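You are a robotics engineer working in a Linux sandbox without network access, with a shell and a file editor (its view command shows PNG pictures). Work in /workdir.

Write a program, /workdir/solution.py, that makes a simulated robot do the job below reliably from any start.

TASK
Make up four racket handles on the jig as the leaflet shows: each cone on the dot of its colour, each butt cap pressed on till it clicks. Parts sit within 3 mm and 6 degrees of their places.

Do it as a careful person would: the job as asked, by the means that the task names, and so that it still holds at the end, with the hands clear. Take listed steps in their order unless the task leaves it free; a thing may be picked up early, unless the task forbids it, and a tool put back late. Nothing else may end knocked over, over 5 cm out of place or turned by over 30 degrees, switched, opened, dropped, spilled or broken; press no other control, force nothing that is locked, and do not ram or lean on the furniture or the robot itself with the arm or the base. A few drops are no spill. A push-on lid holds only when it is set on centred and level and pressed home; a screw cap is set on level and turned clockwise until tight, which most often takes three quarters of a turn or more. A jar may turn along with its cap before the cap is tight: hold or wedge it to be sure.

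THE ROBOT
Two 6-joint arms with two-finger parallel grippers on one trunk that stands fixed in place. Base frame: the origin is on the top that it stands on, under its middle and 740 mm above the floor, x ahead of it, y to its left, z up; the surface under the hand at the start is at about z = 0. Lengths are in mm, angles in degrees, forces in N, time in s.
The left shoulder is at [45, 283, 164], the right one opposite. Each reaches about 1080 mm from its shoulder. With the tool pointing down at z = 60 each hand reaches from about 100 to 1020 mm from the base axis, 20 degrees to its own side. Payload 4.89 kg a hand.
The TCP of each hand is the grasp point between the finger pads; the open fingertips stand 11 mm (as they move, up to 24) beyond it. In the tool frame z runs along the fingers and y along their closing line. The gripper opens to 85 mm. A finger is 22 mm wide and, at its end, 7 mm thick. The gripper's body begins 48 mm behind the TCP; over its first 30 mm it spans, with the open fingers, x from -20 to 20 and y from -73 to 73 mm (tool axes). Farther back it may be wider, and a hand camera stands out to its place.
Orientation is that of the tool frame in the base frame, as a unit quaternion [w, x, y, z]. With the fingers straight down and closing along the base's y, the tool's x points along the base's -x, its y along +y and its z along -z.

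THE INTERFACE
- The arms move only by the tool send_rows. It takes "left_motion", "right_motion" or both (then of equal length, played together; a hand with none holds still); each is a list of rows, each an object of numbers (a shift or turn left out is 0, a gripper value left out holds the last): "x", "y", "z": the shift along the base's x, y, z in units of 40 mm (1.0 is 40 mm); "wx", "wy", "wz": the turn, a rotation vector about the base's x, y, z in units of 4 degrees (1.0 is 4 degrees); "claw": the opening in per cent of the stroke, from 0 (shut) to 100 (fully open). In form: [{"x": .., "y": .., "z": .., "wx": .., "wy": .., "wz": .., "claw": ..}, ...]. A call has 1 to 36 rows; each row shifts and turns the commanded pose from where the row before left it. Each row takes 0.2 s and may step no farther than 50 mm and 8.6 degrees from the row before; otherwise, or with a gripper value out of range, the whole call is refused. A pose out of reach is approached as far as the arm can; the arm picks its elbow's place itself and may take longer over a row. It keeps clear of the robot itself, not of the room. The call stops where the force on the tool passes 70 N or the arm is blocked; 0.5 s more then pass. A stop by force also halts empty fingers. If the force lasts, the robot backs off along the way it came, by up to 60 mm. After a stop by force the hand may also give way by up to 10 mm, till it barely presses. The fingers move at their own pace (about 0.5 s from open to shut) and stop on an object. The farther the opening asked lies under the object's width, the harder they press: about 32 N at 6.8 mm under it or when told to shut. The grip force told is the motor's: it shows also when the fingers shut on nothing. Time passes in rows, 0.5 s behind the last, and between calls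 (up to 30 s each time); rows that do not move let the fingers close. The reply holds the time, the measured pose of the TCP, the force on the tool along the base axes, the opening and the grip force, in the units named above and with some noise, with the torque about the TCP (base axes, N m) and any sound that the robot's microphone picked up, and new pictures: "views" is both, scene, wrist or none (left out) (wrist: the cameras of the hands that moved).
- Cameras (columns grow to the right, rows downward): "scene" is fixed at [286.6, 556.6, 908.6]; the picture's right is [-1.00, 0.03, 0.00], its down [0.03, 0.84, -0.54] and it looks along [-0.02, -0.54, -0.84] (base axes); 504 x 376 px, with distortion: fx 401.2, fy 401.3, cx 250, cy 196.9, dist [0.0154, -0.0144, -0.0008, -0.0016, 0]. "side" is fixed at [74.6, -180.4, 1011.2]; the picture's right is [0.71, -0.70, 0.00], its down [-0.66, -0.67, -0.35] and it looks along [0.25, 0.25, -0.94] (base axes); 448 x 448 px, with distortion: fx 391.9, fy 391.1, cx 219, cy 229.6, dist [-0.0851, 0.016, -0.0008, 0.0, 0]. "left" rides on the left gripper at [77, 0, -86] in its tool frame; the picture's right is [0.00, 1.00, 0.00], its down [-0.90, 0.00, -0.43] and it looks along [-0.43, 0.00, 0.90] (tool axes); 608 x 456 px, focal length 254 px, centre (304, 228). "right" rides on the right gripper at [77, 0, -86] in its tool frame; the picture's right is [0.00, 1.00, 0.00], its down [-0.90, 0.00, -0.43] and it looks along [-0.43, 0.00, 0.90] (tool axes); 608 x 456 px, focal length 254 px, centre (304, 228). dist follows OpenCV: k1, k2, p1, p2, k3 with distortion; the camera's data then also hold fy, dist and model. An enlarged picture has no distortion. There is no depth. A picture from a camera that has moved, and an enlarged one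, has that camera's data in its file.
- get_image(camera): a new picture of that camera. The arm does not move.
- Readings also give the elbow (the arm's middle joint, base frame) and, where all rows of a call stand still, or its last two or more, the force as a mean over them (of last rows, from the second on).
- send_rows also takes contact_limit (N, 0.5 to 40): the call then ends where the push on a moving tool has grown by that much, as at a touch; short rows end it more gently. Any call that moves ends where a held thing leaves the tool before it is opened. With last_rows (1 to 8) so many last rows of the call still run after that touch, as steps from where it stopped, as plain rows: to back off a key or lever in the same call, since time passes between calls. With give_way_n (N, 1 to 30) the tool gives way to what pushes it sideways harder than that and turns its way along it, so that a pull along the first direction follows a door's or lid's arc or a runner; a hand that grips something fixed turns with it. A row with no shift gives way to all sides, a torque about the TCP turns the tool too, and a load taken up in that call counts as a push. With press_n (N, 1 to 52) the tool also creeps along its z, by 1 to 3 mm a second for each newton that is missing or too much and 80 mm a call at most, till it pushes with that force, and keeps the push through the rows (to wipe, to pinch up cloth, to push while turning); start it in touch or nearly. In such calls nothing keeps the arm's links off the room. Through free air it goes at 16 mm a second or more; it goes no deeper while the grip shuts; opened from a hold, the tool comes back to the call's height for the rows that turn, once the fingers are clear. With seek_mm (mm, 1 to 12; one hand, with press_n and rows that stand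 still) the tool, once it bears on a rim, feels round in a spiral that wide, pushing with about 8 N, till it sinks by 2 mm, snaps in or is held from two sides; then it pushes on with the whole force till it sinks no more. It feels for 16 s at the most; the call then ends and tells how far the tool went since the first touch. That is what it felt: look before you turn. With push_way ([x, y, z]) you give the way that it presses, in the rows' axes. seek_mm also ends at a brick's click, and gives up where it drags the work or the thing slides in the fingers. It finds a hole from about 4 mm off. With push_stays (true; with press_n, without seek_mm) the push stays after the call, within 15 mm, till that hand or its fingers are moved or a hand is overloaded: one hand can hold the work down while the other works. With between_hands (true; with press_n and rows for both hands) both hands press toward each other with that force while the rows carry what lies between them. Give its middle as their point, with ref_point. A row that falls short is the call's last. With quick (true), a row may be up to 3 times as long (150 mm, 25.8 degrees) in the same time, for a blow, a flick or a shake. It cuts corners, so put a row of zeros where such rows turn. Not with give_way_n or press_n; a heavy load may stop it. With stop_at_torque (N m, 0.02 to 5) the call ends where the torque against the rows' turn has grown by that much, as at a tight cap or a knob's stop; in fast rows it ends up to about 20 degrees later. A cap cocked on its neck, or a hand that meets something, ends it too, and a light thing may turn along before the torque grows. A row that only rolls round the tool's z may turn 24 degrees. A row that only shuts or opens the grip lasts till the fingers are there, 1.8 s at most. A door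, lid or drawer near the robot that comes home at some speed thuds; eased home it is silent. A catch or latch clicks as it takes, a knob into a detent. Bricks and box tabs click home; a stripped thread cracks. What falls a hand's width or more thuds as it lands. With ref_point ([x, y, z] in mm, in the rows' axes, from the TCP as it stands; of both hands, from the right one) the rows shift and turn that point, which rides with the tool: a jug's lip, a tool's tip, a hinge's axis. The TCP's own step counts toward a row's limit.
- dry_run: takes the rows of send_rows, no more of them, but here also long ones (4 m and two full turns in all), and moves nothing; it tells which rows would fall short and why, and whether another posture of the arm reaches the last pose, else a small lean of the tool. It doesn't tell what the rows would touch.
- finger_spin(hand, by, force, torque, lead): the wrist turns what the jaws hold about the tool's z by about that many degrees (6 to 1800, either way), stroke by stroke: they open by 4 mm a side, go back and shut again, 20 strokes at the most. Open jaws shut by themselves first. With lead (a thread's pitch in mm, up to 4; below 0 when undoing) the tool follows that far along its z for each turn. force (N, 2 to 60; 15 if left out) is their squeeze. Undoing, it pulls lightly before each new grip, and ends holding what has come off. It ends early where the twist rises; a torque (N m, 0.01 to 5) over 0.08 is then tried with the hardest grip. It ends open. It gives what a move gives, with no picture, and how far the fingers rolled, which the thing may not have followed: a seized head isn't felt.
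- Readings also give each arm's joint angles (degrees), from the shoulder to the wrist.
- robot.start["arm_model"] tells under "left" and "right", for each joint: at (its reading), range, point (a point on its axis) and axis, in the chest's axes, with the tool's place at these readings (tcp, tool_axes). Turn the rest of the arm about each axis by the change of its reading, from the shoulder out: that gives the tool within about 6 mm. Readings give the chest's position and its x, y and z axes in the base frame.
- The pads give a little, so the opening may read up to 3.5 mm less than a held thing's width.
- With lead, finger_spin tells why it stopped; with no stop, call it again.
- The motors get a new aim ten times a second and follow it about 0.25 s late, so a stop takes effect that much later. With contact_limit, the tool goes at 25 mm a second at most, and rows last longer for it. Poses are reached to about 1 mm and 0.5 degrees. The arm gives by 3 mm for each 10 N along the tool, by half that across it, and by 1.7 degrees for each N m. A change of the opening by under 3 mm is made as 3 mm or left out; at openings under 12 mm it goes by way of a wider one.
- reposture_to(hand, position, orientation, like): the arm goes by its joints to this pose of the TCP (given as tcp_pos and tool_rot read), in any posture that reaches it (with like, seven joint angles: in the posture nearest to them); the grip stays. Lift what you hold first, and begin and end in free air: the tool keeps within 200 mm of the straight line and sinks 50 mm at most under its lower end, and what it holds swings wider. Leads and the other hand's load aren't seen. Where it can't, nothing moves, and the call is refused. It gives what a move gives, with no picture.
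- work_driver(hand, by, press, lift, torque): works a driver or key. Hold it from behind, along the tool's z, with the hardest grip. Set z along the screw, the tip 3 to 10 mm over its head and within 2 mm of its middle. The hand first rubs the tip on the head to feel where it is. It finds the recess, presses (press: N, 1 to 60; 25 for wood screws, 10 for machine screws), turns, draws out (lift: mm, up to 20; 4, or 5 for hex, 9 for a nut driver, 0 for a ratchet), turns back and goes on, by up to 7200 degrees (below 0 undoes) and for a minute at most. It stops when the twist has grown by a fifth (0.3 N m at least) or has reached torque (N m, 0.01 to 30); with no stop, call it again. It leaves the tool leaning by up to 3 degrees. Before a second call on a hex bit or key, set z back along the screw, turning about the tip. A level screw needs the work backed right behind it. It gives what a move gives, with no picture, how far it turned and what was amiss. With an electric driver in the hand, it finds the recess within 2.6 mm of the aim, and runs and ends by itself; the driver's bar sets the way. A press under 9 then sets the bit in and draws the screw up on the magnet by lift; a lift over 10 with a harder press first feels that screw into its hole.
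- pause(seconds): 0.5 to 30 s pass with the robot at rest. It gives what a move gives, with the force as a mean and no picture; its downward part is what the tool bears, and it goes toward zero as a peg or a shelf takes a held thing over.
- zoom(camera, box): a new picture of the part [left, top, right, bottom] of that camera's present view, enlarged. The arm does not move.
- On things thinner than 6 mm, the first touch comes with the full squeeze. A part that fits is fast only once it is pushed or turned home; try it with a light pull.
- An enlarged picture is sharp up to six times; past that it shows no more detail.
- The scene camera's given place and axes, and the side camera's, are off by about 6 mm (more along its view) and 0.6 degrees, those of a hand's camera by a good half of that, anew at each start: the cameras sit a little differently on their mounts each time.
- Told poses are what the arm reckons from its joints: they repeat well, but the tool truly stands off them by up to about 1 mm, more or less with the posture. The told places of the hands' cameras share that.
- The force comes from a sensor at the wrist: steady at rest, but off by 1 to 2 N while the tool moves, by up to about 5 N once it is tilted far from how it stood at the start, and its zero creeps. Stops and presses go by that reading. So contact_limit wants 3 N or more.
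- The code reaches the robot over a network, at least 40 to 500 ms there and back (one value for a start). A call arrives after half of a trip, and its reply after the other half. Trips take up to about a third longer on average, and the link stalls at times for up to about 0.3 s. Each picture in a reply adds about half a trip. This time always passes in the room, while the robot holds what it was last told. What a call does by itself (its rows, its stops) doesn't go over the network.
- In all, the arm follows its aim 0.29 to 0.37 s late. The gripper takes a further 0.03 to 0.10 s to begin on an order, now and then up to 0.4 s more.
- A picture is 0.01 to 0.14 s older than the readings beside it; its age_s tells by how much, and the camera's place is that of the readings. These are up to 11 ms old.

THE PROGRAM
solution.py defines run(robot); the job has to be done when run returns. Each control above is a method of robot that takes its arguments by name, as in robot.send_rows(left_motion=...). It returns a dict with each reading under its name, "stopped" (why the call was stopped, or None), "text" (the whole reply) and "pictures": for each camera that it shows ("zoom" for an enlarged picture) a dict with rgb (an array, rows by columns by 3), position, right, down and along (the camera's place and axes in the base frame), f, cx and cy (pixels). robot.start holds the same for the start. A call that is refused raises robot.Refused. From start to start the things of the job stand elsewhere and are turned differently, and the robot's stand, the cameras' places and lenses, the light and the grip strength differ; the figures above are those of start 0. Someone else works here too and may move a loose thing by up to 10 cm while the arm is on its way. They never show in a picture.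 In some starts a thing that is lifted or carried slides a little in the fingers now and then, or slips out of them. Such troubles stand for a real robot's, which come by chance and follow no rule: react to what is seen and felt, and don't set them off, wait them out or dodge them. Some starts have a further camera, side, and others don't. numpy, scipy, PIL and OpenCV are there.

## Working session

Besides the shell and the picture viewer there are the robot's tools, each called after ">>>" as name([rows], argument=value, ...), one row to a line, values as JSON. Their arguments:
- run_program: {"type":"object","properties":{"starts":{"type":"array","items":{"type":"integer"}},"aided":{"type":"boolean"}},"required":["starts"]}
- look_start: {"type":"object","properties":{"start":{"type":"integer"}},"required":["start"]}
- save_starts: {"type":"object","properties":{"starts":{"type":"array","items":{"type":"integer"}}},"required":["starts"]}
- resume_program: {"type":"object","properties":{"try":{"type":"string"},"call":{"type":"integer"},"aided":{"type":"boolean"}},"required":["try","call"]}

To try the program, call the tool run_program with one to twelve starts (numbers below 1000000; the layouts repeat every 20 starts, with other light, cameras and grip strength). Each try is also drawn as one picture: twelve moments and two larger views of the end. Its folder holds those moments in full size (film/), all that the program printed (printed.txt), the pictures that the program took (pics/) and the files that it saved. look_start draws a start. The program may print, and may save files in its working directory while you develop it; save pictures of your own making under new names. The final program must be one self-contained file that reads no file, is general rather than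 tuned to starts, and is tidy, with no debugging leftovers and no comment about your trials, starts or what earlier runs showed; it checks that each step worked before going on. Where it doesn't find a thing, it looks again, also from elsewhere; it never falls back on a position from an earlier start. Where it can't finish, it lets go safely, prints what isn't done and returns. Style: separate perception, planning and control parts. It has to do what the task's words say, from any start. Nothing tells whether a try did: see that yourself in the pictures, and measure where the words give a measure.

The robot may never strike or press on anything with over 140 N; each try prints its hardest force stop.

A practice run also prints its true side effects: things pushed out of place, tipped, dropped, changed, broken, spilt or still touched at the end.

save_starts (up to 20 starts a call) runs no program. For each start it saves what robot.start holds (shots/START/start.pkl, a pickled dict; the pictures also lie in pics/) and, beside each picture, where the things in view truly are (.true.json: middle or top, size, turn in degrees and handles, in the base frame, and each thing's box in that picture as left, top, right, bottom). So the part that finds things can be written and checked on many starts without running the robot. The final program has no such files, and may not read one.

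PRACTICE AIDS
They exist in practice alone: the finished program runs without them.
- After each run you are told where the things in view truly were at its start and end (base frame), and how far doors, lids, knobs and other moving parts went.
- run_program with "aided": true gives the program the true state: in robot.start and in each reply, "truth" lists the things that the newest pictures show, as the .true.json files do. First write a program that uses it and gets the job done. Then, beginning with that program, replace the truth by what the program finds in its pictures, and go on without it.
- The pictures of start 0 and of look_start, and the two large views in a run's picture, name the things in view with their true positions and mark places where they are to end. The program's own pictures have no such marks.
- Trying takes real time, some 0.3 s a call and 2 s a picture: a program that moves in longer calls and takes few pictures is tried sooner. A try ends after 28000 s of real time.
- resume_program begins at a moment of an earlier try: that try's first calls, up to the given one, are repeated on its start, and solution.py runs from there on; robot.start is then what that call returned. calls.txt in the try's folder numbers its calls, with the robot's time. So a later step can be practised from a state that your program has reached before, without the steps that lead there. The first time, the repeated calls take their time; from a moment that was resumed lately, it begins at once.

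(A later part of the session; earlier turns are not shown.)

View /workdir/v/a.png

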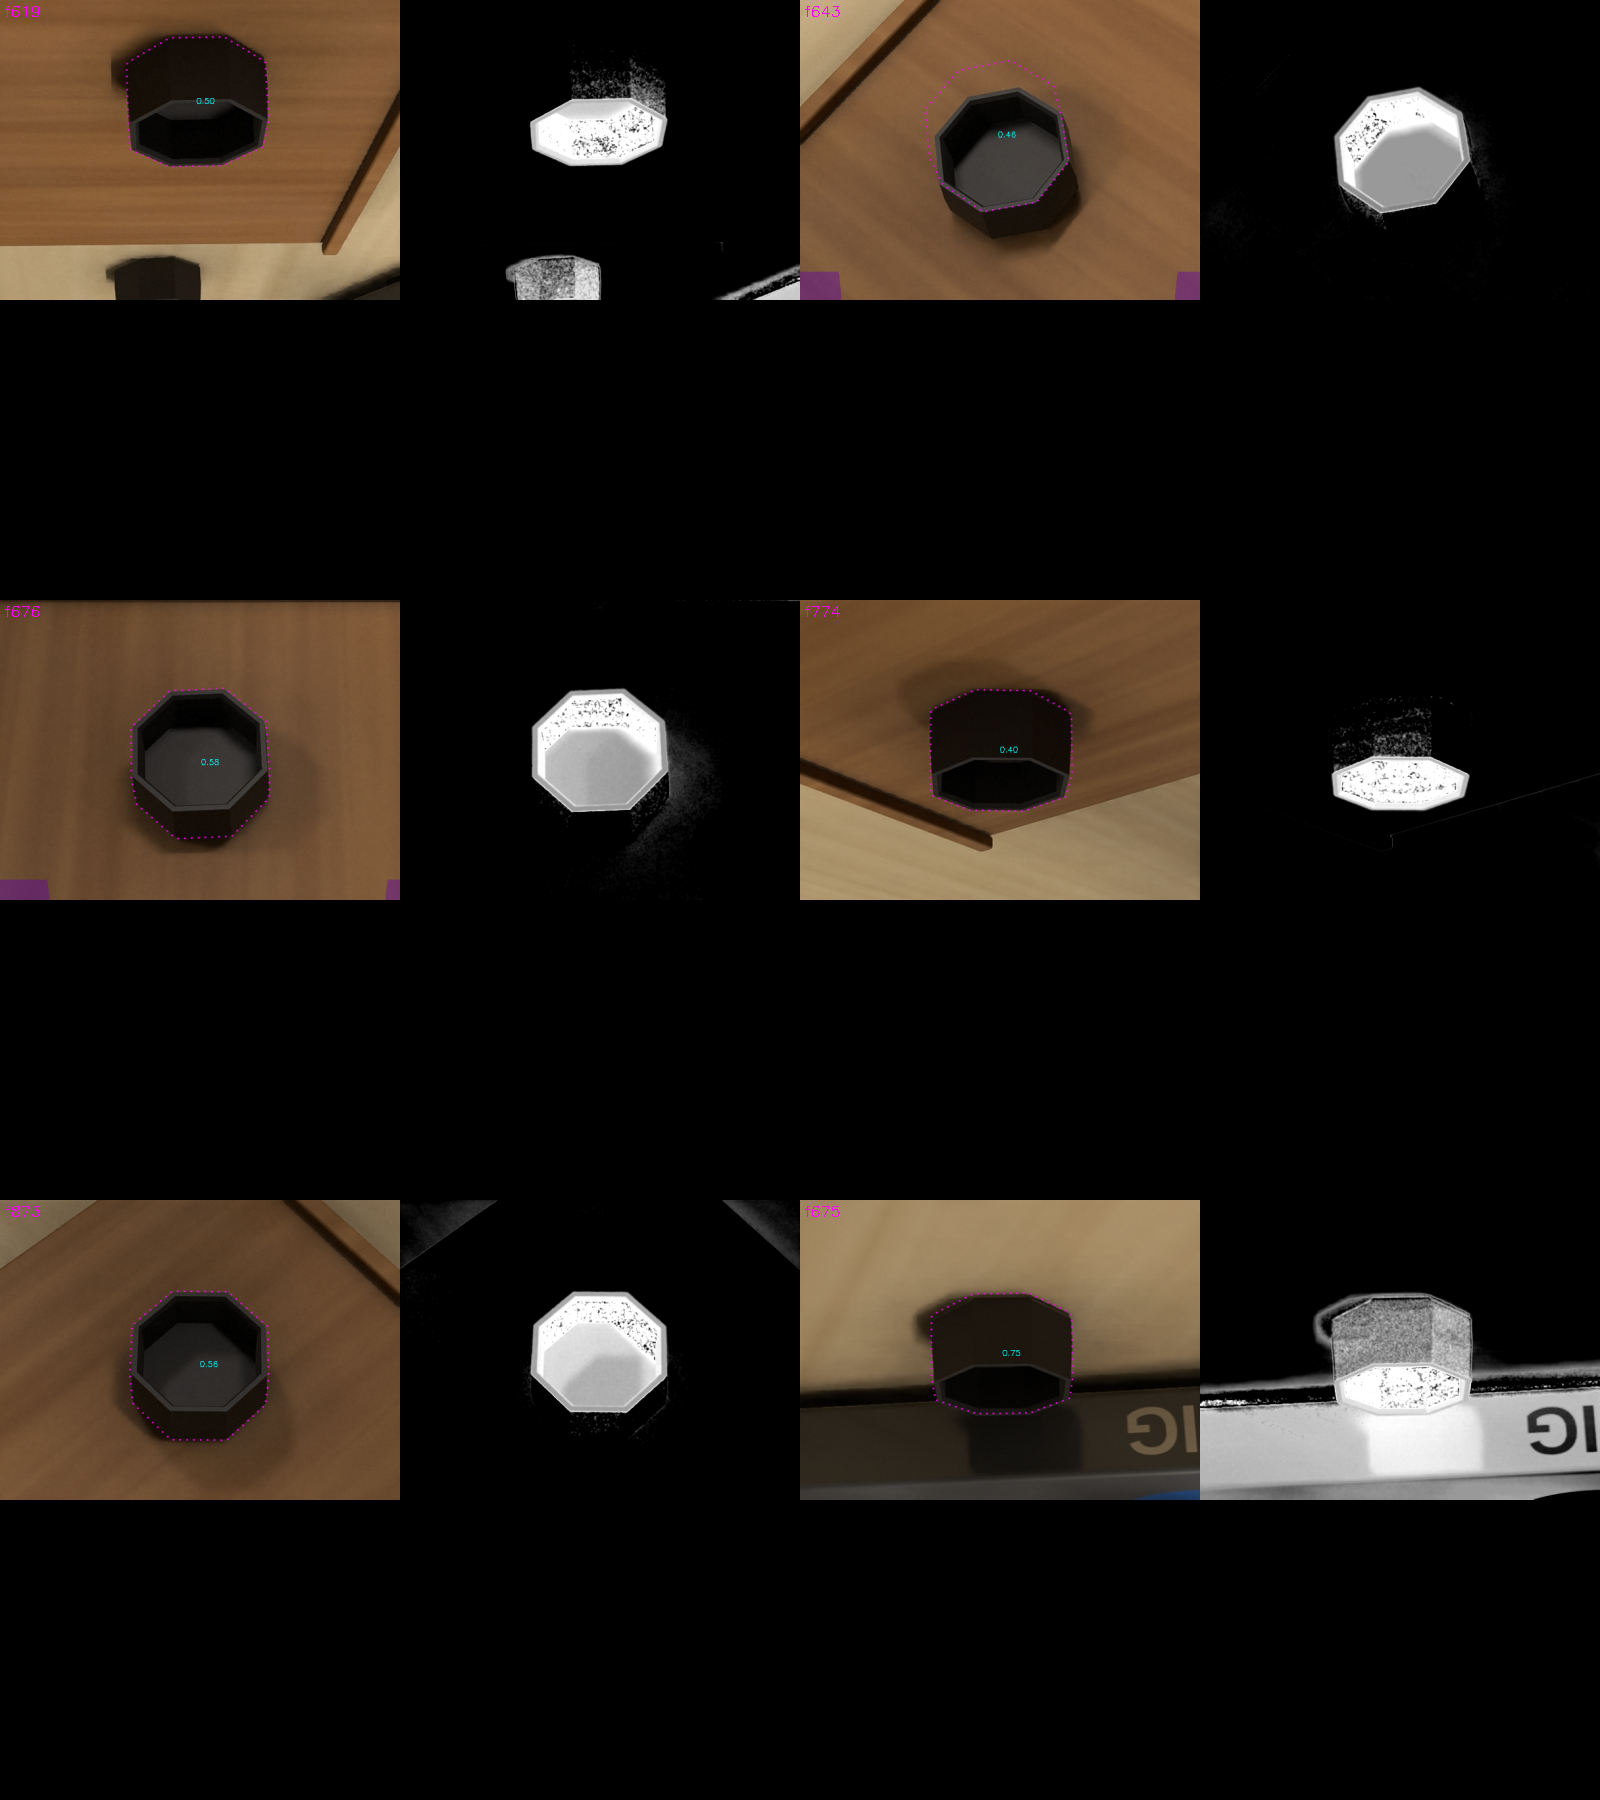

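```bash
cd /workdir && wc -l src/*.py && cat src/a_model.py && cat build.sh
```

```text
  279 src/a_model.py
  598 src/b_perception.py
  396 src/c_planning.py
  178 src/d_control.py
  385 src/e_job.py
 1836 total
"""Makes up four racket handles on the jig: the cones, then the handles, then the butt caps.

Lengths are in mm. A pose is a 4 x 4 matrix in the base frame. The frame of a part lies in the
middle of the end that goes on first, with z along its axis and x and y square to its flats.
"""
from collections import Counter
from dataclasses import dataclass, field, replace
from functools import lru_cache, partial
from itertools import chain, product

import cv2
import numpy as np
from scipy.sparse.csgraph import dijkstra
from scipy.spatial.transform import Rotation

# ======================================================================================
# Model: poses, shapes and what is known of the bench
# ======================================================================================

SIDES = {"right": -1, "left": 1}
COLOURS = ("green", "red", "blue", "yellow")
JIG_TOP, PIN_TOP, BOARD_TOP = 26.0, 121.0, 8.0
STATIONS = (-105.0, -35.0, 35.0, 105.0)
DOT_RADIUS = 21.15
DOWN = np.diag([-1.0, 1.0, -1.0, 1.0])


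class Trouble(Exception):
    """A step did not go as planned."""


def shift(x=0.0, y=0.0, z=0.0):
    pose = np.eye(4)
    pose[:3, 3] = x, y, z
    return pose


def turn(x=0.0, y=0.0, z=0.0):
    """The pose that turns by a rotation vector, given in degrees."""
    pose = np.eye(4)
    pose[:3, :3] = cv2.Rodrigues(np.radians([x, y, z]))[0]
    return pose


def inverse(pose):
    return np.linalg.inv(pose)


def carry(pose, points):
    """Points as one pose, or each of a stack of poses, places them."""
    return points @ np.swapaxes(pose[..., :3, :3], -1, -2) + pose[..., None, :3, 3]


def difference(start, end):
    """The shift and the rotation vector (degrees) that lead from one pose to another."""
    rotation = Rotation.from_matrix(end[:3, :3] @ start[:3, :3].T)
    return end[:3, 3] - start[:3, 3], rotation.as_rotvec(degrees=True)


def length(vectors):
    return np.linalg.norm(vectors, axis=-1)


def lean(axis):
    """Degrees between a direction and straight up."""
    return np.degrees(np.arccos(np.clip(axis[..., 2], -1, 1)))


def heading(pose):
    return np.degrees(np.arctan2(pose[1, 0], pose[0, 0]))


def ring(radius, z, sides=40, x=0.0, y=0.0):
    """Corners of a level polygon; the radius is that of its flats."""
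    angles = (np.arange(sides) + 0.5) * 2 * np.pi / sides
    reach = radius / np.cos(np.pi / sides)
    return np.c_[x + reach * np.cos(angles), y + reach * np.sin(angles), np.full(sides, z)]


class Piece:
    """A convex piece of a shape, bounded by a box or by a cylinder along z."""

    def __init__(self, corners, cylinder):
        self.corners, self.cylinder = corners, cylinder
        self.middle = (corners.max(0) + corners.min(0)) / 2
        self.half = (corners.max(0) - corners.min(0)) / 2
        self.radius = length((corners - self.middle)[:, :2]).max()

    def distance(self, points):
        over = np.abs(points - self.middle)
        if self.cylinder:
            over = np.stack([length(over[..., :2]) - self.radius, over[..., 2] - self.half[2]], -1)
        else:
            over = over - self.half
        return length(np.maximum(over, 0)) + np.minimum(over.max(-1), 0)

    def skin(self, spacing):
        """Points spread over the piece's bounds."""
        counts = np.ceil(2 * self.half / spacing).astype(int) + 1
        if self.cylinder:
            levels = np.linspace(-self.half[2], self.half[2], counts[2])
            return self.middle + np.vstack([ring(0.93 * self.radius, z, 8) for z in levels])
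        grid = np.array(list(product(*(np.linspace(-1, 1, n) for n in counts))))
        return self.middle + grid[np.abs(grid).max(1) == 1] * self.half


def block(xs, ys, zs):
    return Piece(np.array(list(product(xs, ys, zs)), float), cylinder=False)


def lathe(profile, sides=40, x=0.0, y=0.0):
    """A piece made of rings, each given as (z, radius)."""
    return Piece(np.vstack([ring(r, z, sides, x, y) for z, r in profile]), cylinder=True)


def peg(x, y, top):
    return lathe([(0, 4), (top, 4)], 12, x, y)


@dataclass(eq=False)
class Shape:
    name: str
    body: list                                  # the pieces that make its outline
    extras: list = field(default_factory=list)  # pins, pegs and rims
    spots: list = field(default_factory=list)   # rings of another colour on its top
    tone: str = None                            # its colour, if all of its kind share one
    symmetry: int = 180                         # degrees about z that leave it as it was
    tilts: tuple = (0,)                         # the tilts that it can rest at
    contrast: float = 0.16                      # the step that a picture makes at its outline
    sheens: tuple = (0,)                        # how far inside its outline its tone may begin

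    def __post_init__(self):
        self.corners = np.vstack([piece.corners for piece in self.body])
        self.size = np.ptp(self.corners, axis=0)
        self.middle = (self.corners.max(0) + self.corners.min(0)) / 2
        self.pieces = self.body + self.extras
        self.width, self.top = self.size[:2].min(), self.corners[:, 2].max()


def board(name, half, pegs, peg_top):
    rims = [block((end * half, end * (half - 5)), (-75, 75), (0, 13)) for end in (-1, 1)]
    return Shape(name, [block((-half, half), (-75, 75), (0, BOARD_TOP))],
                 extras=rims + [peg(x, y, peg_top) for x, y in pegs], tone="brown")


CONE = Shape("cone", [lathe([(0, 6.25), (19.5, 8.6)]),
                      lathe([(19.5, 8.6), (37, 12.6), (49.2, 12.7)])],
             symmetry=15, tilts=(0, 80, 180), contrast=0.45, sheens=(0, 1.5, 3))
HANDLE = Shape("handle", [lathe([(11.5, 12), (148.5, 12), (150, 10.6)], 8),
                          lathe([(0, 8.75), (11.5, 8.75)])],
               tone="wood", symmetry=45, tilts=(0, 90))
CAP = Shape("butt cap", [lathe([(0, 14.4), (13.7, 14.6), (15, 13.5)], 8)],
            spots=[ring(8, 15.1)], tone="dark", symmetry=45, tilts=(0, 22, 90, 180),
            contrast=0.35)
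JIG = Shape("jig", [block((-143.6, 143.6), (-34.1, 34.1), (JIG_TOP - 0.5, JIG_TOP))],
            extras=[block((-145, 145), (-35, 35), (0, JIG_TOP))]
            + [peg(x, 0, PIN_TOP) for x in STATIONS],
            spots=[ring(DOT_RADIUS, JIG_TOP, x=x) for x in STATIONS], tone="grey")
DOTS = Shape("dots", [lathe([(JIG_TOP, DOT_RADIUS + 2)], x=x) for x in STATIONS])
TRAY_PEGS = list(product((8, 88), (-36, 36)))
TRAY = board("cone board", 130, TRAY_PEGS, 33)
RACK = board("handle board", 85, product((-40, 40), (-36, 36)), 43)
LEAFLET = Shape("leaflet", [block((0, 330), (-225, 225), (-150, 0))])
LEAFLET_SLOPE = 54
POST = Shape("post", [block((-75, 85), (-45, 45), (0, 100))])

PARTS = (CONE, HANDLE, CAP)                      # in the order of the leaflet
SEAT = {CONE: JIG_TOP, HANDLE: 64.0, CAP: 203.5}  # height of a part's frame once it is home
MOUTH = {CONE: PIN_TOP, HANDLE: PIN_TOP, CAP: 214.0}  # ... and where it begins to go on
REST_TILTS = {CONE: (0, 80, 180), HANDLE: (90, 0), CAP: (0, 90, 180)}  # how it may be put down


@dataclass(eq=False)
class Thing:
    shape: Shape
    pose: np.ndarray
    colour: str = None
    score: float = 0.0

    @property
    def tone(self):
        return self.colour or self.shape.tone

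    @property
    def centre(self):
        return carry(self.pose, self.shape.middle)[0]

    @property
    def tilt(self):
        return lean(self.pose[:3, 2])

    @property
    def label(self):
        return f"{self.colour} {self.shape.name}" if self.colour else self.shape.name

    def distance(self, points):
        local = (points - self.pose[:3, 3]) @ self.pose[:3, :3]
        return np.min([piece.distance(local) for piece in self.shape.pieces], axis=0)

    def variants(self):
        """All poses in which it would look as it does."""
        return np.array([self.pose @ turn(z=angle) for angle in range(0, 360, self.shape.symmetry)])


def rod(start, end, radius):
    """A cylinder that encloses the capsule between two points."""
    span = length(end - start)
    pose = shift(*start)
    pose[:3, :3] = Rotation.align_vectors([end - start], [[0, 0, 1]])[0].as_matrix()
    return Thing(Shape("rod", [lathe([(-radius, radius), (span + radius, radius)], 12)]), pose)


def edging(thing):
    """A band round the rim of a board or of the jig."""
    x, y = thing.shape.size[:2] / 2
    walls = [block((side * (x - 6), side * (x + 5)), (-y - 5, y + 5), (0, thing.shape.top)) for side in (-1, 1)]
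    walls += [block((-x, x), (side * (y - 3), side * (y + 5)), (0, thing.shape.top)) for side in (-1, 1)]
    return Thing(Shape("edging", walls), thing.pose)


def fingertip(opening):
    """How far the fingertips stand beyond the TCP."""
    return np.sqrt(57.15 ** 2 - (opening / 2 - 4.9) ** 2) - 32.5


@lru_cache(maxsize=None)
def gripper(opening):
    """The gripper in the tool frame: its body is the fingers' ends, the rest are extras."""
    inner, tip = opening / 2, fingertip(opening)
    ends, rest = [], [block((-20, 20), (-30, 30), (-80, -48)),
                      block((36, 96), (-23, 23), (-120, -76)),
                      block((-54, -26), (-23, 23), (-120, -80))]
    for side in (-1, 1):
        def span(near, far):
            return side * near, side * far
        ends += [block((-11, 11), span(inner, inner + 7.2), (tip - 37.5, tip)),
                 block((-8, 8), span(inner + 7.2, inner + 13.5), (tip - 40, tip - 6.5))]
        rest += [block((-17, 17), span(inner + 2, inner + 24), (tip - 55, tip - 38)),
                 block((-19, 19), span(inner, min(inner + 40, 74)), (tip - 75, tip - 52)),
                 block((-19, 19), span(28, 62 + inner / 3.5), (-98, tip - 75))]
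    return Shape("gripper", ends, rest)


class Bench:
    """What is known of the bench and of how far the job has come."""

    def __init__(self):
        self.low = self.high = None   # corners (x, y) of the free top
        self.clutter = []
        self.jig = None
        self.dots = None              # the colour of each station
        self.boards = []
        self.loose = []
        self.seated = set()           # (shape, station)
        self.clicked = set()          # stations whose cap has clicked

    def seat(self, shape, station):
        """The part as it stands once it is home."""
        pose = self.jig.pose @ shift(STATIONS[station], 0, SEAT[shape])
        return Thing(shape, pose, self.dots[station] if shape is CONE else None)

    def assembly(self):
        return [self.seat(shape, station) for shape in PARTS for station in range(len(STATIONS))
                if (shape, station) in self.seated]

    def assembly_without(self, station):
        return [self.seat(shape, other) for shape, other in self.seated if other != station]

    def things(self):
        jig = [self.jig] + self.assembly() if self.jig else []
        return [Thing(POST, np.eye(4))] + self.clutter + jig + self.boards + self.loose

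    def ground(self, points):
        """The height of what a thing would rest on at these places."""
        height = np.zeros(points.shape[:-1])
        for thing in self.boards + ([self.jig] if self.jig else []):
            local = (points[..., :2] - thing.pose[:2, 3]) @ thing.pose[:2, :2]
            height[(np.abs(local) < thing.shape.size[:2] / 2).all(-1)] = thing.shape.top
        return height
#!/bin/sh
cd /workdir; cat src/*.py > solution.py
[ "$1" = final ] || cat dev/tail.py >> solution.py
python -c "import ast;ast.parse(open('solution.py').read())" && wc -l solution.py
```

```bash
cd /workdir && sed -n 1,330p src/b_perception.py
```

```text
# ======================================================================================
# Perception: finding the shapes in the pictures of the hand cameras
# ======================================================================================

MOVED = 115.0          # how far round its old place a thing is looked for


def ramp(value, zero, one):
    return np.clip((value - zero) / (one - zero), 0, 1)


# How much a pixel is of a tone, from a = log(red / green), b = log(green / blue) and the
# brightness, all three relative to the bench top.
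TONES = {
    "top": lambda a, b, light: ramp(np.hypot(a, b / 2), 0.09, 0.05),
    "red": lambda a, b, light: ramp(a - b, 0.25, 0.55) * ramp(a, 0.15, 0.35),
    "green": lambda a, b, light: (0.35 * ramp(a, 0, -0.15) * ramp(b, 0.2, 0.5)
                                  + 0.65 * ramp(np.minimum(-a, b + 0.3), 0.2, 0.45)),
    "blue": lambda a, b, light: (0.3 * ramp(-a - b, 0, 0.25) * ramp(a, 0.1, 0)
                                 + 0.7 * ramp(np.minimum(0.1 - a, -b), 0.3, 0.48)),
    "yellow": lambda a, b, light: ramp(b - 1.5 * a, 0.15, 0.4) * ramp(a, -0.3, -0.15),
    "wood": lambda a, b, light: (ramp(a, 0.025, 0.085) * ramp(a, 0.22, 0.15)
                                 * ramp(b, 0, 0.06) * ramp(b, 0.5, 0.35)),
    "brown": lambda a, b, light: ramp(a, 0.08, 0.17) * ramp(a, 0.5, 0.35) * ramp(b, 0, 0.1),
    "grey": lambda a, b, light: ramp(np.hypot(a + 0.11, b + 0.24), 0.22, 0.1),
    "dark": lambda a, b, light: ((0.6 * ramp(light, 0.75, 0.45) + 0.4 * ramp(light, 0.4, 0.1))
                                 * ramp(a + b, 0.3, 0.05) * ramp(np.hypot(a, b + 0.15), 0.65, 0.45)),
    "vivid": lambda a, b, light: ramp(np.hypot(a, b), 0.45, 0.6),
}


def sample(image, pixels):
    """Values of a picture at (column, row) places; zero outside it."""
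    places = np.resize(np.clip(pixels - 0.5, -9, 9999), (pixels.size // 512 + 1, 256, 2))
    values = cv2.remap(image, places.astype(np.float32), None, cv2.INTER_LINEAR)
    values = values.reshape(-1, *image.shape[2:])[:pixels.size // 2]
    return values.reshape(pixels.shape[:-1] + image.shape[2:])


class Camera:
    """What has been learnt of a hand camera: its colour balance and the error of its mount."""

    def __init__(self):
        self.balance = None
        self.mount = np.eye(4)
        self.calibrated = False


class View:
    """A picture with its geometry. The masks are things that hide what lies behind them."""

    def __init__(self, picture, camera, masks=(), whole=None):
        self.camera, self.masks = camera, list(masks)
        self.f, self.principal = picture["f"], np.array([picture["cx"], picture["cy"]])
        self.told = shift(*picture["position"])
        axes = np.array([picture["right"], picture["down"], picture["along"]])
        self.told[:3, :3] = Rotation.from_matrix(axes.T).as_matrix()
        rgb = cv2.GaussianBlur(picture["rgb"].astype(np.float32), (0, 0), 0.8)
        self.size = np.array(rgb.shape[1::-1])
        if camera.balance is None:
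            camera.balance = self.bench_colour(rgb)
        rgb /= camera.balance
        rgb /= self.exposure(rgb, whole)
        self.light = rgb.mean(2)
        logs = np.log(rgb + 0.03)
        self.a, self.b = logs[..., 0] - logs[..., 1], logs[..., 1] - logs[..., 2]
        self.contrast = np.dstack([self.light, np.diff(rgb, axis=2) * np.float32([5, 2])])
        self.tones = {}

    def bench_colour(self, rgb):
        """The commonest colour of the top in front of the robot."""
        pixels = self.project(grid((100, -450), (420, 450), 8).reshape(-1, 3))
        colours = sample(rgb, pixels)
        colours = colours[colours.min(1) > 0]
        hues = np.diff(np.log(colours), axis=1)
        usual = np.median(hues, axis=0)
        for _ in range(5):
            alike = np.abs(hues - usual).max(1) < 0.06
            usual = hues[alike].mean(0)
        return np.median(colours[alike], axis=0).astype(np.float32)

    def exposure(self, rgb, whole):
        """The brightness of the bench top; an enlargement takes it from its whole picture."""
        light = rgb.mean(2)
        if whole is None:
            hues = np.diff(np.log(rgb + 0.03), axis=2)
            return np.percentile(light[np.abs(hues).max(2) < 0.06], 70)
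        pixels = grid((4, 4), self.size - 4, 8)[..., :2]
        same = (pixels - self.principal) * whole.f / self.f + whole.principal
        return np.median(sample(light, pixels) / (sample(whole.light, same) + 1e-3))

    @property
    def eye(self):
        return self.told @ self.camera.mount

    def tone(self, name):
        if name not in self.tones:
            self.tones[name] = TONES[name](self.a, self.b, self.light).astype(np.float32)
        return self.tones[name]

    def pixels(self, points):
        """Where points of the camera's own frame show."""
        return points[..., :2] / np.maximum(points[..., 2:], 1) * self.f + self.principal

    def project(self, points):
        eye = self.eye
        return self.pixels((points - eye[:3, 3]) @ eye[:3, :3])

    def scale(self, point):
        """Pixels to the mm at a point."""
        return self.f / max((point - self.eye[:3, 3]) @ self.eye[:3, 2], 1)

    def open_area(self, others=(), behind=None):
        """One where no mask and none of the other things shows (in front of `behind`, if given)."""
        area = np.ones(self.size[::-1], np.uint8)
        eye = self.eye
        masks = [mask for mask in self.masks if behind is None or self.screens(mask, behind)]
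        for thing in masks + list(others):
            for piece in thing.shape.pieces:
                if behind is not None and thing in others and not self.hides(thing, piece, behind):
                    continue
                corners = carry(inverse(eye) @ thing.pose, piece.corners)
                corners = corners[corners[:, 2] > 10]
                if len(corners) > 2:
                    hull = cv2.convexHull(np.round(self.pixels(corners) - 0.5).astype(np.int32))
                    cv2.fillConvexPoly(area, hull, 0)
        border = 1 + 2 * int(np.ceil(self.f / 300))
        return cv2.erode(area, np.ones((border, border), np.uint8)).astype(np.float32)

    def screens(self, mask, thing):
        """Whether a mask lies at the lines of sight to a thing."""
        corners = carry(thing.pose, np.vstack([piece.skin(40) for piece in thing.shape.body]))
        return mask.distance(np.linspace(self.eye[:3, 3], corners, 30)).min() < 12

    @staticmethod
    def hides(thing, piece, other):
        """Whether a piece reaches high enough to hide some of another thing from above."""
        return carry(thing.pose, piece.corners)[:, 2].max() > other.centre[2] + 2


def grid(low, high, step):
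    """Points on the plane z = 0, rows along y and columns along x."""
    x, y = np.meshgrid(np.arange(low[0], high[0], step), np.arange(low[1], high[1], step))
    return np.stack([x, y, np.zeros_like(x)], -1).astype(float)


def trace(corners, pixels, count):
    """Points round the convex hull of projected corners, their outward normals, and the hull."""
    order = cv2.convexHull(pixels.astype(np.float32), returnPoints=False)[:, 0]
    corners, pixels = corners[order], pixels[order]
    sides = np.roll(pixels, -1, 0) - pixels
    spans = length(sides) + 1e-9
    normals = sides[:, ::-1] * (1, -1) / spans[:, None]
    normals *= np.sign(np.sum(normals * (pixels - pixels.mean(0))))
    ends = np.cumsum(spans)
    along = (np.arange(count) + 0.5) * ends[-1] / count
    side = np.searchsorted(ends, along)
    share = 1 - (ends[side] - along) / spans[side]
    points = corners[side] + share[:, None] * (np.roll(corners, -1, 0) - corners)[side]
    return points, normals[side], (normals, np.sum(normals * pixels, 1))


def outline(view, shape, placed, count):
    """Edge points of a shape placed in the camera's frame, and normals that lead out of its tone."""
    def pixels(points):
        return view.pixels(carry(placed, points))

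    weights = np.array([piece.half.sum() for piece in shape.body])
    traces = [trace(piece.corners, pixels(piece.corners), int(count * weight / weights.sum()))
              for piece, weight in zip(shape.body, weights)]
    edges = []
    for points, normals, hull in traces:
        outer = np.ones(len(points), bool)
        for _, _, other in traces:
            if other is not hull:
                outer &= (pixels(points) @ other[0].T - other[1]).max(1) > -0.1
        edges.append((points[outer], normals[outer]))
    if placed[:3, 2] @ placed[:3, 3] < -0.3 * length(placed[:3, 3]):
        for spot in shape.spots:
            points, normals, _ = trace(spot, pixels(spot), count // 2)
            edges.append((points, -normals))
    return np.vstack([e[0] for e in edges]), np.vstack([e[1] for e in edges])


def edge_depth(scale):
    """How many pixels to either side of an edge the picture is read."""
    return np.clip(0.7 * scale, 2, 6)


def distinctness(shape, within, without):
    """How surely the step between two samples of a picture is that of a shape's outline."""
    step = length(within - without) / ((within + without)[..., 0] / 2 + 0.05)
    return ramp(step, 0.45 * shape.contrast, shape.contrast)


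def find_edges(view, thing, pixels, normals, reach, scale):
    """For each point the offset along its normal of the edge where a thing ends, and its worth.

    `reach` is how many pixels off the edge is expected.
    """
    step = max(0.5, reach / 6)
    pad = int(np.ceil(edge_depth(scale) / step))
    half = int(np.ceil(2.5 * reach / step)) + pad + 2
    offsets = np.arange(-half, half + 1) * step
    lines = pixels[:, None] + offsets[:, None] * normals[:, None]
    tones = [sample(view.tone(thing.tone), lines - sheen * scale * normals[:, None])
             for sheen in thing.shape.sheens]
    contrast = sample(view.contrast, lines)
    gate = ramp(np.max(tones, 0)[:, :-2 * pad] - tones[0][:, 2 * pad:], 0, 0.5)
    gate *= distinctness(thing.shape, contrast[:, :-2 * pad], contrast[:, 2 * pad:])
    slope = np.sum(np.gradient(contrast, axis=1) ** 2, -1)
    offsets, slope = offsets[pad:-pad], slope[:, pad:-pad]
    best = (gate * np.sqrt(slope) * np.exp(-0.5 * (offsets / reach) ** 2)).argmax(1)
    weights = slope * np.exp(-0.5 * ((offsets - offsets[best, None]) / max(step, 1.2)) ** 2) + 1e-12
    return weights @ offsets / weights.sum(1), gate[np.arange(len(best)), best]


def adjust(sightings, thing, spread, reach):
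    """The parameters that lay a thing's outline on the edges of some pictures.

    A sighting is (view, open area, function from the parameters to the thing's pose in the
    camera's frame). The parameters are expected near zero, within their `spread`.
    """
    spread = np.append(spread, 0.35)   # the last one takes up the blur's swelling of the outline
    values = np.zeros(len(spread))
    for reach_now in np.geomspace(reach, 0.3, 12):
        normal, pull = np.diag(spread ** -2.0), -values * spread ** -2.0
        for view, area, place in sightings:
            placed = place(values)
            scale = view.f / max(carry(placed, thing.shape.middle)[0, 2], 1)
            points, normals = outline(view, thing.shape, placed, 110)
            pixels = view.pixels(carry(placed, points))
            width = max(reach_now * scale, 1.2)
            offsets, worth = find_edges(view, thing, pixels, normals, width, scale)
            slopes = np.ones((len(points), len(values)))
            for i, nudge in enumerate(np.eye(len(values))[:-1] * 0.01):
                moved = view.pixels(carry(place(values + nudge), points))
                slopes[:, i] = np.sum((moved - pixels) * normals, 1) / 0.01
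            errors = offsets - values[-1]
            weights = worth * sample(area, pixels) / (1 + (1.2 * errors / width) ** 2) ** 2
            weights *= 12 / len(points) / max(0.35, 0.06 * scale, width / 12) ** 2
            normal += slopes.T @ (weights[:, None] * slopes)
            pull += slopes.T @ (weights * errors)
        values += np.linalg.solve(normal, pull)
    return values[:-1]


def support(view, area, thing):
    """How well a picture bears a thing out, from 0 to 1, and the share of it that is in sight."""
    placed = inverse(view.eye) @ thing.pose
    points, normals = outline(view, thing.shape, placed, 110)
    pixels = view.pixels(carry(placed, points))
    scale = view.scale(thing.centre)
    across, slack = edge_depth(scale) * normals, max(1.3, 0.45 * scale)
    offsets, worth = find_edges(view, thing, pixels, normals, 1.5 * slack, scale)
    in_sight = sample(area, pixels) > 0.5
    distinct = in_sight * distinctness(thing.shape, sample(view.contrast, pixels - across),
                                       sample(view.contrast, pixels + across))
    toned = in_sight * sample(view.tone(thing.tone), pixels - across)
    borne_out = np.sum(in_sight & (worth > 0.3) & (np.abs(offsets) < slack))
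    against_its_like = distinct[(worth <= 0.3) & (toned > 0.15)].sum()
    share = borne_out / max(in_sight.sum() - 0.8 * against_its_like, 25)
    return share * ramp(np.percentile(toned, 90), 0.3, 0.5), in_sight.mean()


def fit(view, area, thing, spread, reach, axes=np.eye(4), pivot=None):
    """The thing at the pose near its own that suits a picture best, with that pose's score.

    `spread` tells how far it may shift (mm) along and turn (degrees) about the given axes.
    """
    frame = axes.copy()
    frame[:3, 3] = thing.centre if pivot is None else pivot
    to_camera, own = inverse(view.eye) @ frame, inverse(frame) @ thing.pose

    def moved(values):
        return shift(*values[:3]) @ turn(*values[3:6]) @ own

    values = adjust([(view, area, lambda v: to_camera @ moved(v))], thing, np.maximum(spread, 0.01), reach)
    fitted = replace(thing, pose=frame @ moved(values))
    fitted.score = support(view, area, fitted)[0]
    return fitted


def attitudes(shape, tilt):
    """The ways in which a shape can rest at a tilt, each on z = 0 with its middle over the origin."""
    if tilt % 180:
        angles = range(0, 360, 45 if tilt < 45 else 10)
    else:
        angles = range(0, shape.symmetry, 15 if shape in PARTS else 3)
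    tilted = turn(y=tilt) @ shift(*-shape.middle)
    lowest = min(carry(tilted, piece.corners)[:, 2].min() for piece in shape.pieces)
    return [shift(z=-lowest) @ turn(z=angle) @ tilted for angle in angles]


def guesses(view, area, sought, tilt, places, band):
    """Rough poses, best first, at which the tone fills the outline and stops outside it."""
    shape, tone = sought.shape, view.tone(sought.tone)
    poses = attitudes(shape, tilt)
    centres = places + carry(poses[0], shape.middle)[0]
    pixels = view.project(centres)
    blur = max(int(0.7 * shape.width * view.scale(centres.mean(0))), 1)
    likely = sample(cv2.blur(ramp(tone, 0.3, 0.5) * area, (blur, blur)), pixels) > 0.15
    places = places[likely]
    tiles = np.floor(places[:, :2] / max(90, 2 * shape.width)) @ (1, 1000)
    found = []
    for tile in np.unique(tiles):
        group = places[tiles == tile]
        middle = group.mean(0)
        scores = []
        for pose in poses:
            points, normals = outline(view, shape, inverse(view.eye) @ shift(*middle) @ pose, 36)
            pixels = view.project(carry(pose, points) + group[:, None])
            across = normals * max(band * view.scale(middle), 1.5)
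            drop = sample(tone, pixels - across) - sample(tone, pixels + across)
            scores.append((drop * sample(area, pixels)).mean(1))
        found += [replace(sought, pose=shift(*place) @ poses[best], score=score) for place, best, score
                  in zip(group, np.argmax(scores, 0), np.max(scores, 0)) if score > 0.15]
    return sorted(found, key=lambda thing: -thing.score)


def flat(places):
    """The ground for things that stand on the bare top."""
    return 0.0


def resting_spread(shape, free_height=0.0):
    """How far a thing that rests on the bench may be off a rough pose."""
    tilt = 12 if shape is CAP else 1.5 if shape in PARTS else 0
```

```bash
cd /workdir && sed -n 331,760p src/b_perception.py
```

```text
    return np.array([8, 8, free_height, tilt, tilt, 20])


def settle(view, thing, ground, least_tilt):
    """The thing moved along the line of sight onto the ground; a slight tilt is taken for none."""
    pose, foot = thing.pose, thing.centre
    if thing.tilt < least_tilt:
        pose = shift(*thing.centre) @ turn(z=heading(pose)) @ shift(*-thing.shape.middle)
    corners = carry(pose, thing.shape.corners)
    if least_tilt <= thing.tilt <= 180 - least_tilt:
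        foot = corners[corners[:, 2].argmin()]
    sight = thing.centre - view.eye[:3, 3]
    return replace(thing, pose=shift(*sight * (ground(foot) - corners[:, 2].min()) / sight[2]) @ pose)


def search(view, area, sought, low, high, ground, tilts, most):
    """Up to so many things like the one sought for each tilt, between two corners of the bench."""
    band = np.clip(sought.shape.width / 10, 2.5, 7)
    places = grid(low, high, band).reshape(-1, 3)
    places[:, 2] = ground(places)
    found = []
    for tilt in tilts:
        rough = guesses(view, area, sought, tilt, places, band)
        for _ in range(most):
            if rough:
                thing = fit(view, area, rough[0], resting_spread(sought.shape), band)
                thing.score *= ramp(support(view, area, thing)[1], 0.3, 0.7)
                found.append(settle(view, thing, ground, 12) if thing.shape is CAP else thing)
                apart = rough[0].distance(np.array([other.centre for other in rough])) > 6
                rough = [other for other, keep in zip(rough, apart) if keep]
    return found


def merit(thing):
    """A thing's score, less a little for attitudes that are seldom met."""
    return thing.score - 0.12 * (thing.tilt > 45)


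def choose(views, areas, found, most):
    """The best of the things found, judged in all pictures, none of them inside another."""
    for thing in found:
        votes = []
        for view, area in zip(views, areas):
            if support(view, area, thing)[1] > 0.6:
                votes.append(fit(view, area, thing, resting_spread(thing.shape), 5).score)
        thing.score = (2 * thing.score + sum(votes)) / (2 + len(votes))
    chosen = []
    for thing in sorted(found, key=merit, reverse=True):
        if len(chosen) < most and thing.score > 0.4 and all(
                min(other.distance(thing.centre), thing.distance(other.centre)) > 6 for other in chosen):
            chosen.append(thing)
    return chosen


def borrows_edges(view, area, thing, bench):
    """Whether what looks like a toppled part is just the rim of the jig or of a board."""
    if thing.tilt < 45:
        return False
    rims = [edging(other) for other in [bench.jig] + bench.boards]
    return support(view, area * view.open_area(rims), thing)[0] < 0.55


def find_all(views, sought, most, bench, known, ground):
    """Looks all over the bench for things like the one sought; the known ones are passed over."""
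    areas = [view.open_area(known) for view in views]
    found, chosen = [], []
    for tilts in (sought.shape.tilts[:1], sought.shape.tilts[1:]):
        if sum(thing.score > 0.75 for thing in chosen) < most:
            for view, area in zip(views, areas):
                more = search(view, area, sought, bench.low, bench.high, ground, tilts, most + 1)
                found += [thing for thing in more
                          if thing.score > 0.4 and not borrows_edges(view, area, thing, bench)]
            chosen = choose(views, areas, [replace(thing) for thing in found], most)
    return chosen


def top_maps(views, tone, places):
    """For each picture, where on the bench's plane a tone shows, and where the picture sees it."""
    pixels = [view.project(places) for view in views]
    return (np.array([sample(view.tone(tone), at) > 0.5 for view, at in zip(views, pixels)]),
            np.array([sample(view.open_area(), at) > 0.5 for view, at in zip(views, pixels)]))


def patches(mask, places, least):
    """The broad, connected patches of a map that have at least so many cells, the largest first."""
    mask = cv2.morphologyEx(mask.astype(np.uint8), cv2.MORPH_OPEN, np.ones((7, 7), np.uint8))
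    count, labels = cv2.connectedComponents(mask)
    found = [places[labels == label][:, :2] for label in range(1, count)]
    return sorted((patch for patch in found if len(patch) >= least), key=len, reverse=True)


def measure_room(views, bench):
    """Finds how far the top reaches, and the leaflet and the heaps of cloth on it."""
    places = grid((-60, -900), (900, 900), 6)
    shows, seen = top_maps(views, "top", places)
    top = patches((shows & seen).any(0), places, 600)
    if not top:
        raise Trouble("the bench top is not in sight")
    top = np.vstack(top)
    back, wall = np.percentile(top[:, 0], (0.5, 99.5))
    right, left = np.percentile(top[:, 1], (0.3, 99.7))
    bench.low, bench.high = np.array([back, right]), np.array([wall, left])
    on_top = ((places[..., :2] > bench.low) & (places[..., :2] < bench.high)).all(-1)
    bench.clutter = []
    shows, seen = top_maps(views, "grey", places)
    paper = cv2.morphologyEx((shows & seen).any(0).astype(np.uint8), cv2.MORPH_CLOSE, np.ones((7, 7), np.uint8))
    for sheet in patches(paper & on_top & (places[..., 0] > wall - 270), places, 900)[:1]:
        front = sheet[sheet[:, 0] < sheet[:, 0].min() + 36]
        middle = (front[:, 1].min() + front[:, 1].max()) / 2
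        bench.clutter.append(Thing(LEAFLET, shift(front[:, 0].min(), middle) @ turn(y=-LEAFLET_SLOPE)))
    shows, seen = top_maps(views, "vivid", places)
    for heap in patches((shows | ~seen).all(0) & (shows & seen).any(0) & on_top, places, 200):
        middle, size, angle = cv2.minAreaRect(heap.astype(np.float32))
        x, y = np.maximum(np.array(size) / 2 - 20, 10)
        bench.clutter.append(Thing(Shape("heap", [block((-x, x), (-y, y), (0, 90))]),
                                   shift(*middle) @ turn(z=angle)))


def nearest_variant(thing, pose):
    """The thing with that one of its like poses which is turned least from the given pose."""
    variants = thing.variants()
    return replace(thing, pose=variants[np.argmax(variants[:, :3, 0] @ pose[:3, 0])])


def read_dots(views, jig):
    """The colour of each station's dot."""
    shares = np.zeros((len(STATIONS), len(COLOURS)))
    for view, (i, x), (j, colour) in product(views, enumerate(STATIONS), enumerate(COLOURS)):
        rim = view.project(carry(jig.pose, ring(0.75 * DOT_RADIUS, JIG_TOP, x=x)))
        shares[i, j] += sample(view.tone(colour), rim).mean()
    dots = [COLOURS[j] for j in shares.argmax(1)]
    if len(set(dots)) < len(dots):
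        raise Trouble("the colours of the dots are not clear")
    return dots


def face_tray(views, tray, parts):
    """The cone board, turned so that its pegs lie where the pictures show something standing."""
    def evidence(pose):
        total = 0.0
        for view, (x, y) in product(views, TRAY_PEGS):
            pixels = view.project(carry(pose, np.vstack([ring(3, z, 8, x, y) for z in (17, 25, 33)])))
            if sample(areas[view], pixels).min() > 0.5:
                spread = np.std(np.log(sample(view.light, pixels) + 0.02))
                total += min(spread, 0.2) - 0.08
        return total

    areas = {view: view.open_area(parts) for view in views}
    return replace(tray, pose=max(tray.variants(), key=evidence))


def survey(views, bench):
    """Finds the jig, the boards and the loose parts, and tells whether no part is missing."""
    fixed = [Thing(POST, np.eye(4))] + bench.clutter
    jigs = find_all(views, Thing(JIG, None), 1, bench, fixed, flat)
    if not jigs:
        return False
    bench.jig = nearest_variant(jigs[0], (bench.jig or jigs[0]).pose)
    bench.dots = bench.dots or read_dots(views, bench.jig)
    known = fixed + bench.assembly() + [Thing(DOTS, bench.jig.pose)]
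    trays = find_all(views, Thing(TRAY, None), 1, bench, known, flat)
    bench.boards = trays + find_all(views, Thing(RACK, None), 1, bench, known + trays, flat)
    bench.loose = []
    for shape in PARTS:
        wanted = [bench.seat(shape, station).colour for station in range(len(STATIONS))
                  if (shape, station) not in bench.seated]
        for colour in dict.fromkeys(wanted):
            bench.loose += find_all(views, Thing(shape, None, colour), wanted.count(colour),
                                    bench, known, bench.ground)
    bench.boards[:len(trays)] = [face_tray(views, tray, bench.loose) for tray in trays]
    return len(bench.loose) + len(bench.seated) == len(PARTS) * len(STATIONS)


def calibrate(camera, views, jig):
    """Learns the error of a camera's mount from pictures of the jig taken from several sides."""
    def mount(values):
        return shift(*values[:3]) @ turn(*values[3:6])

    def placed(values):
        return shift(*values[6:8]) @ jig.pose @ turn(z=values[8])

    def sighting(view):
        return view, view.open_area(), lambda values: inverse(view.told @ mount(values)) @ placed(values)

    sightings = [sighting(view) for view in views]
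    values = adjust(sightings, jig, (4, 4, 4, 0.4, 0.4, 0.4, 8, 8, 2), 8)
    camera.mount = mount(values)
    jig = replace(jig, pose=placed(values))
    if min(support(view, area, jig)[0] for view, area, _ in sightings) < 0.5:
        camera.mount = np.eye(4)
        raise Trouble("the pictures of the jig do not agree")
    camera.calibrated = True


def track(view, thing, others, ground):
    """Updates a thing from a picture, looking round its old place if it is no longer there.

    Tells whether the picture shows it.
    """
    best = fit(view, view.open_area(others, behind=thing), thing, resting_spread(thing.shape), 6)
    if thing.shape is CAP:
        best = settle(view, best, ground, 12)
    if best.score < 0.5:
        low, high = thing.centre[:2] - MOVED, thing.centre[:2] + MOVED
        tilts = [tilt for tilt in thing.shape.tilts if tilt < 45 or abs(tilt - thing.tilt) < 20]
        found = search(view, view.open_area(others), thing, low, high, ground, tilts, 2)
        found = [other for other in found if other.score > 0.7 and length(other.centre - thing.centre) > 12]
        best = max([best] + found, key=merit)
    if best.score > 0.45:
        thing.pose, thing.score = nearest_variant(best, thing.pose).pose, best.score
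    return best.score > 0.45


def refresh(view, bench, near):
    """Brings the things round a point up to date."""
    for thing in [bench.jig] + bench.boards + bench.loose:
        others = [other for other in bench.loose + bench.assembly() if other is not thing]
        if thing.distance(near) < 140 and support(view, view.open_area(others, thing), thing)[1] > 0.5:
            if thing.shape in PARTS:
                track(view, thing, others + [Thing(DOTS, bench.jig.pose)], bench.ground)
            else:
                track(view, thing, others, flat)


def examine(view, part, bench):
    """Finds the exact pose of a loose part in an enlarged picture, however it has come to rest."""
    shape = part.shape
    area = view.open_area([other for other in bench.loose + bench.assembly() if other is not part], part)
    low, high = part.centre[:2] - 10, part.centre[:2] + 10
    found = [fit(view, area, part, resting_spread(shape), 3)]
    found += search(view, area, part, low, high, bench.ground, [t for t in shape.tilts if t < 45], 1)
    upright = [thing for thing in found if thing.tilt < 45 and thing.score > 0.75]
    if not upright:
        found += search(view, area, part, low, high, bench.ground, [t for t in shape.tilts if t > 45], 1)
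        end_for_end = shift(z=shape.top) @ turn(y=180)
        found += [fit(view, area, replace(thing, pose=thing.pose @ end_for_end), resting_spread(shape), 3)
                  for thing in found if abs(thing.tilt - 90) < 5]
    best = fit(view, area, max(upright or found, key=merit), resting_spread(shape, 2.5), 1.5)
    settled = settle(view, best, bench.ground, 7 if shape is CAP else 15)
    settled = fit(view, area, settled, resting_spread(shape, 1) if settled.tilt else (3, 3, 0, 0, 0, 10), 2)
    if settled.score > best.score - 0.2:
        best = settled
    if best.score < 0.5:
        raise Trouble(f"the {part.label} is not where it was")
    part.pose, part.score = best.pose, best.score


def find_held(view, load, tool):
    """The held part in the tool frame; it may have slid or swung between the pads."""
    area = view.open_area(behind=replace(load, pose=tool @ load.pose))
    pads = shift(z=fingertip(load.shape.width) - 8)
    found = []
    for slides, swings in (((0, -3, 4), (0,)), ((-4, 0, 5, 10, 16), (-24, -12, 0, 12, 24))):
        if not found or max(thing.score for thing in found) < 0.75:
            for slide, swing in product(slides, swings):
                pose = shift(z=-slide) @ tool @ pads @ turn(y=swing) @ inverse(pads) @ load.pose
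                found.append(fit(view, area, replace(load, pose=pose), (3, 1, 3, 1, 4, 1), 3,
                                 tool, (tool @ pads)[:3, 3]))
    best = max(found, key=lambda thing: thing.score - length(difference(load.pose, inverse(tool) @ thing.pose)[1]) / 250)
    if best.score < 0.45:
        raise Trouble(f"the {load.label} cannot be made out in the fingers")
    return replace(best, pose=inverse(tool) @ best.pose)


def find_seated(view, seat, others):
    """A part on the jig as a picture shows it."""
    top = carry(seat.pose, np.array([0, 0, seat.shape.top]))[0]
    return fit(view, view.open_area(others, seat), seat, (1.5, 1.5, 1, 0.6, 0.6, 8), 2.5, pivot=top)
```

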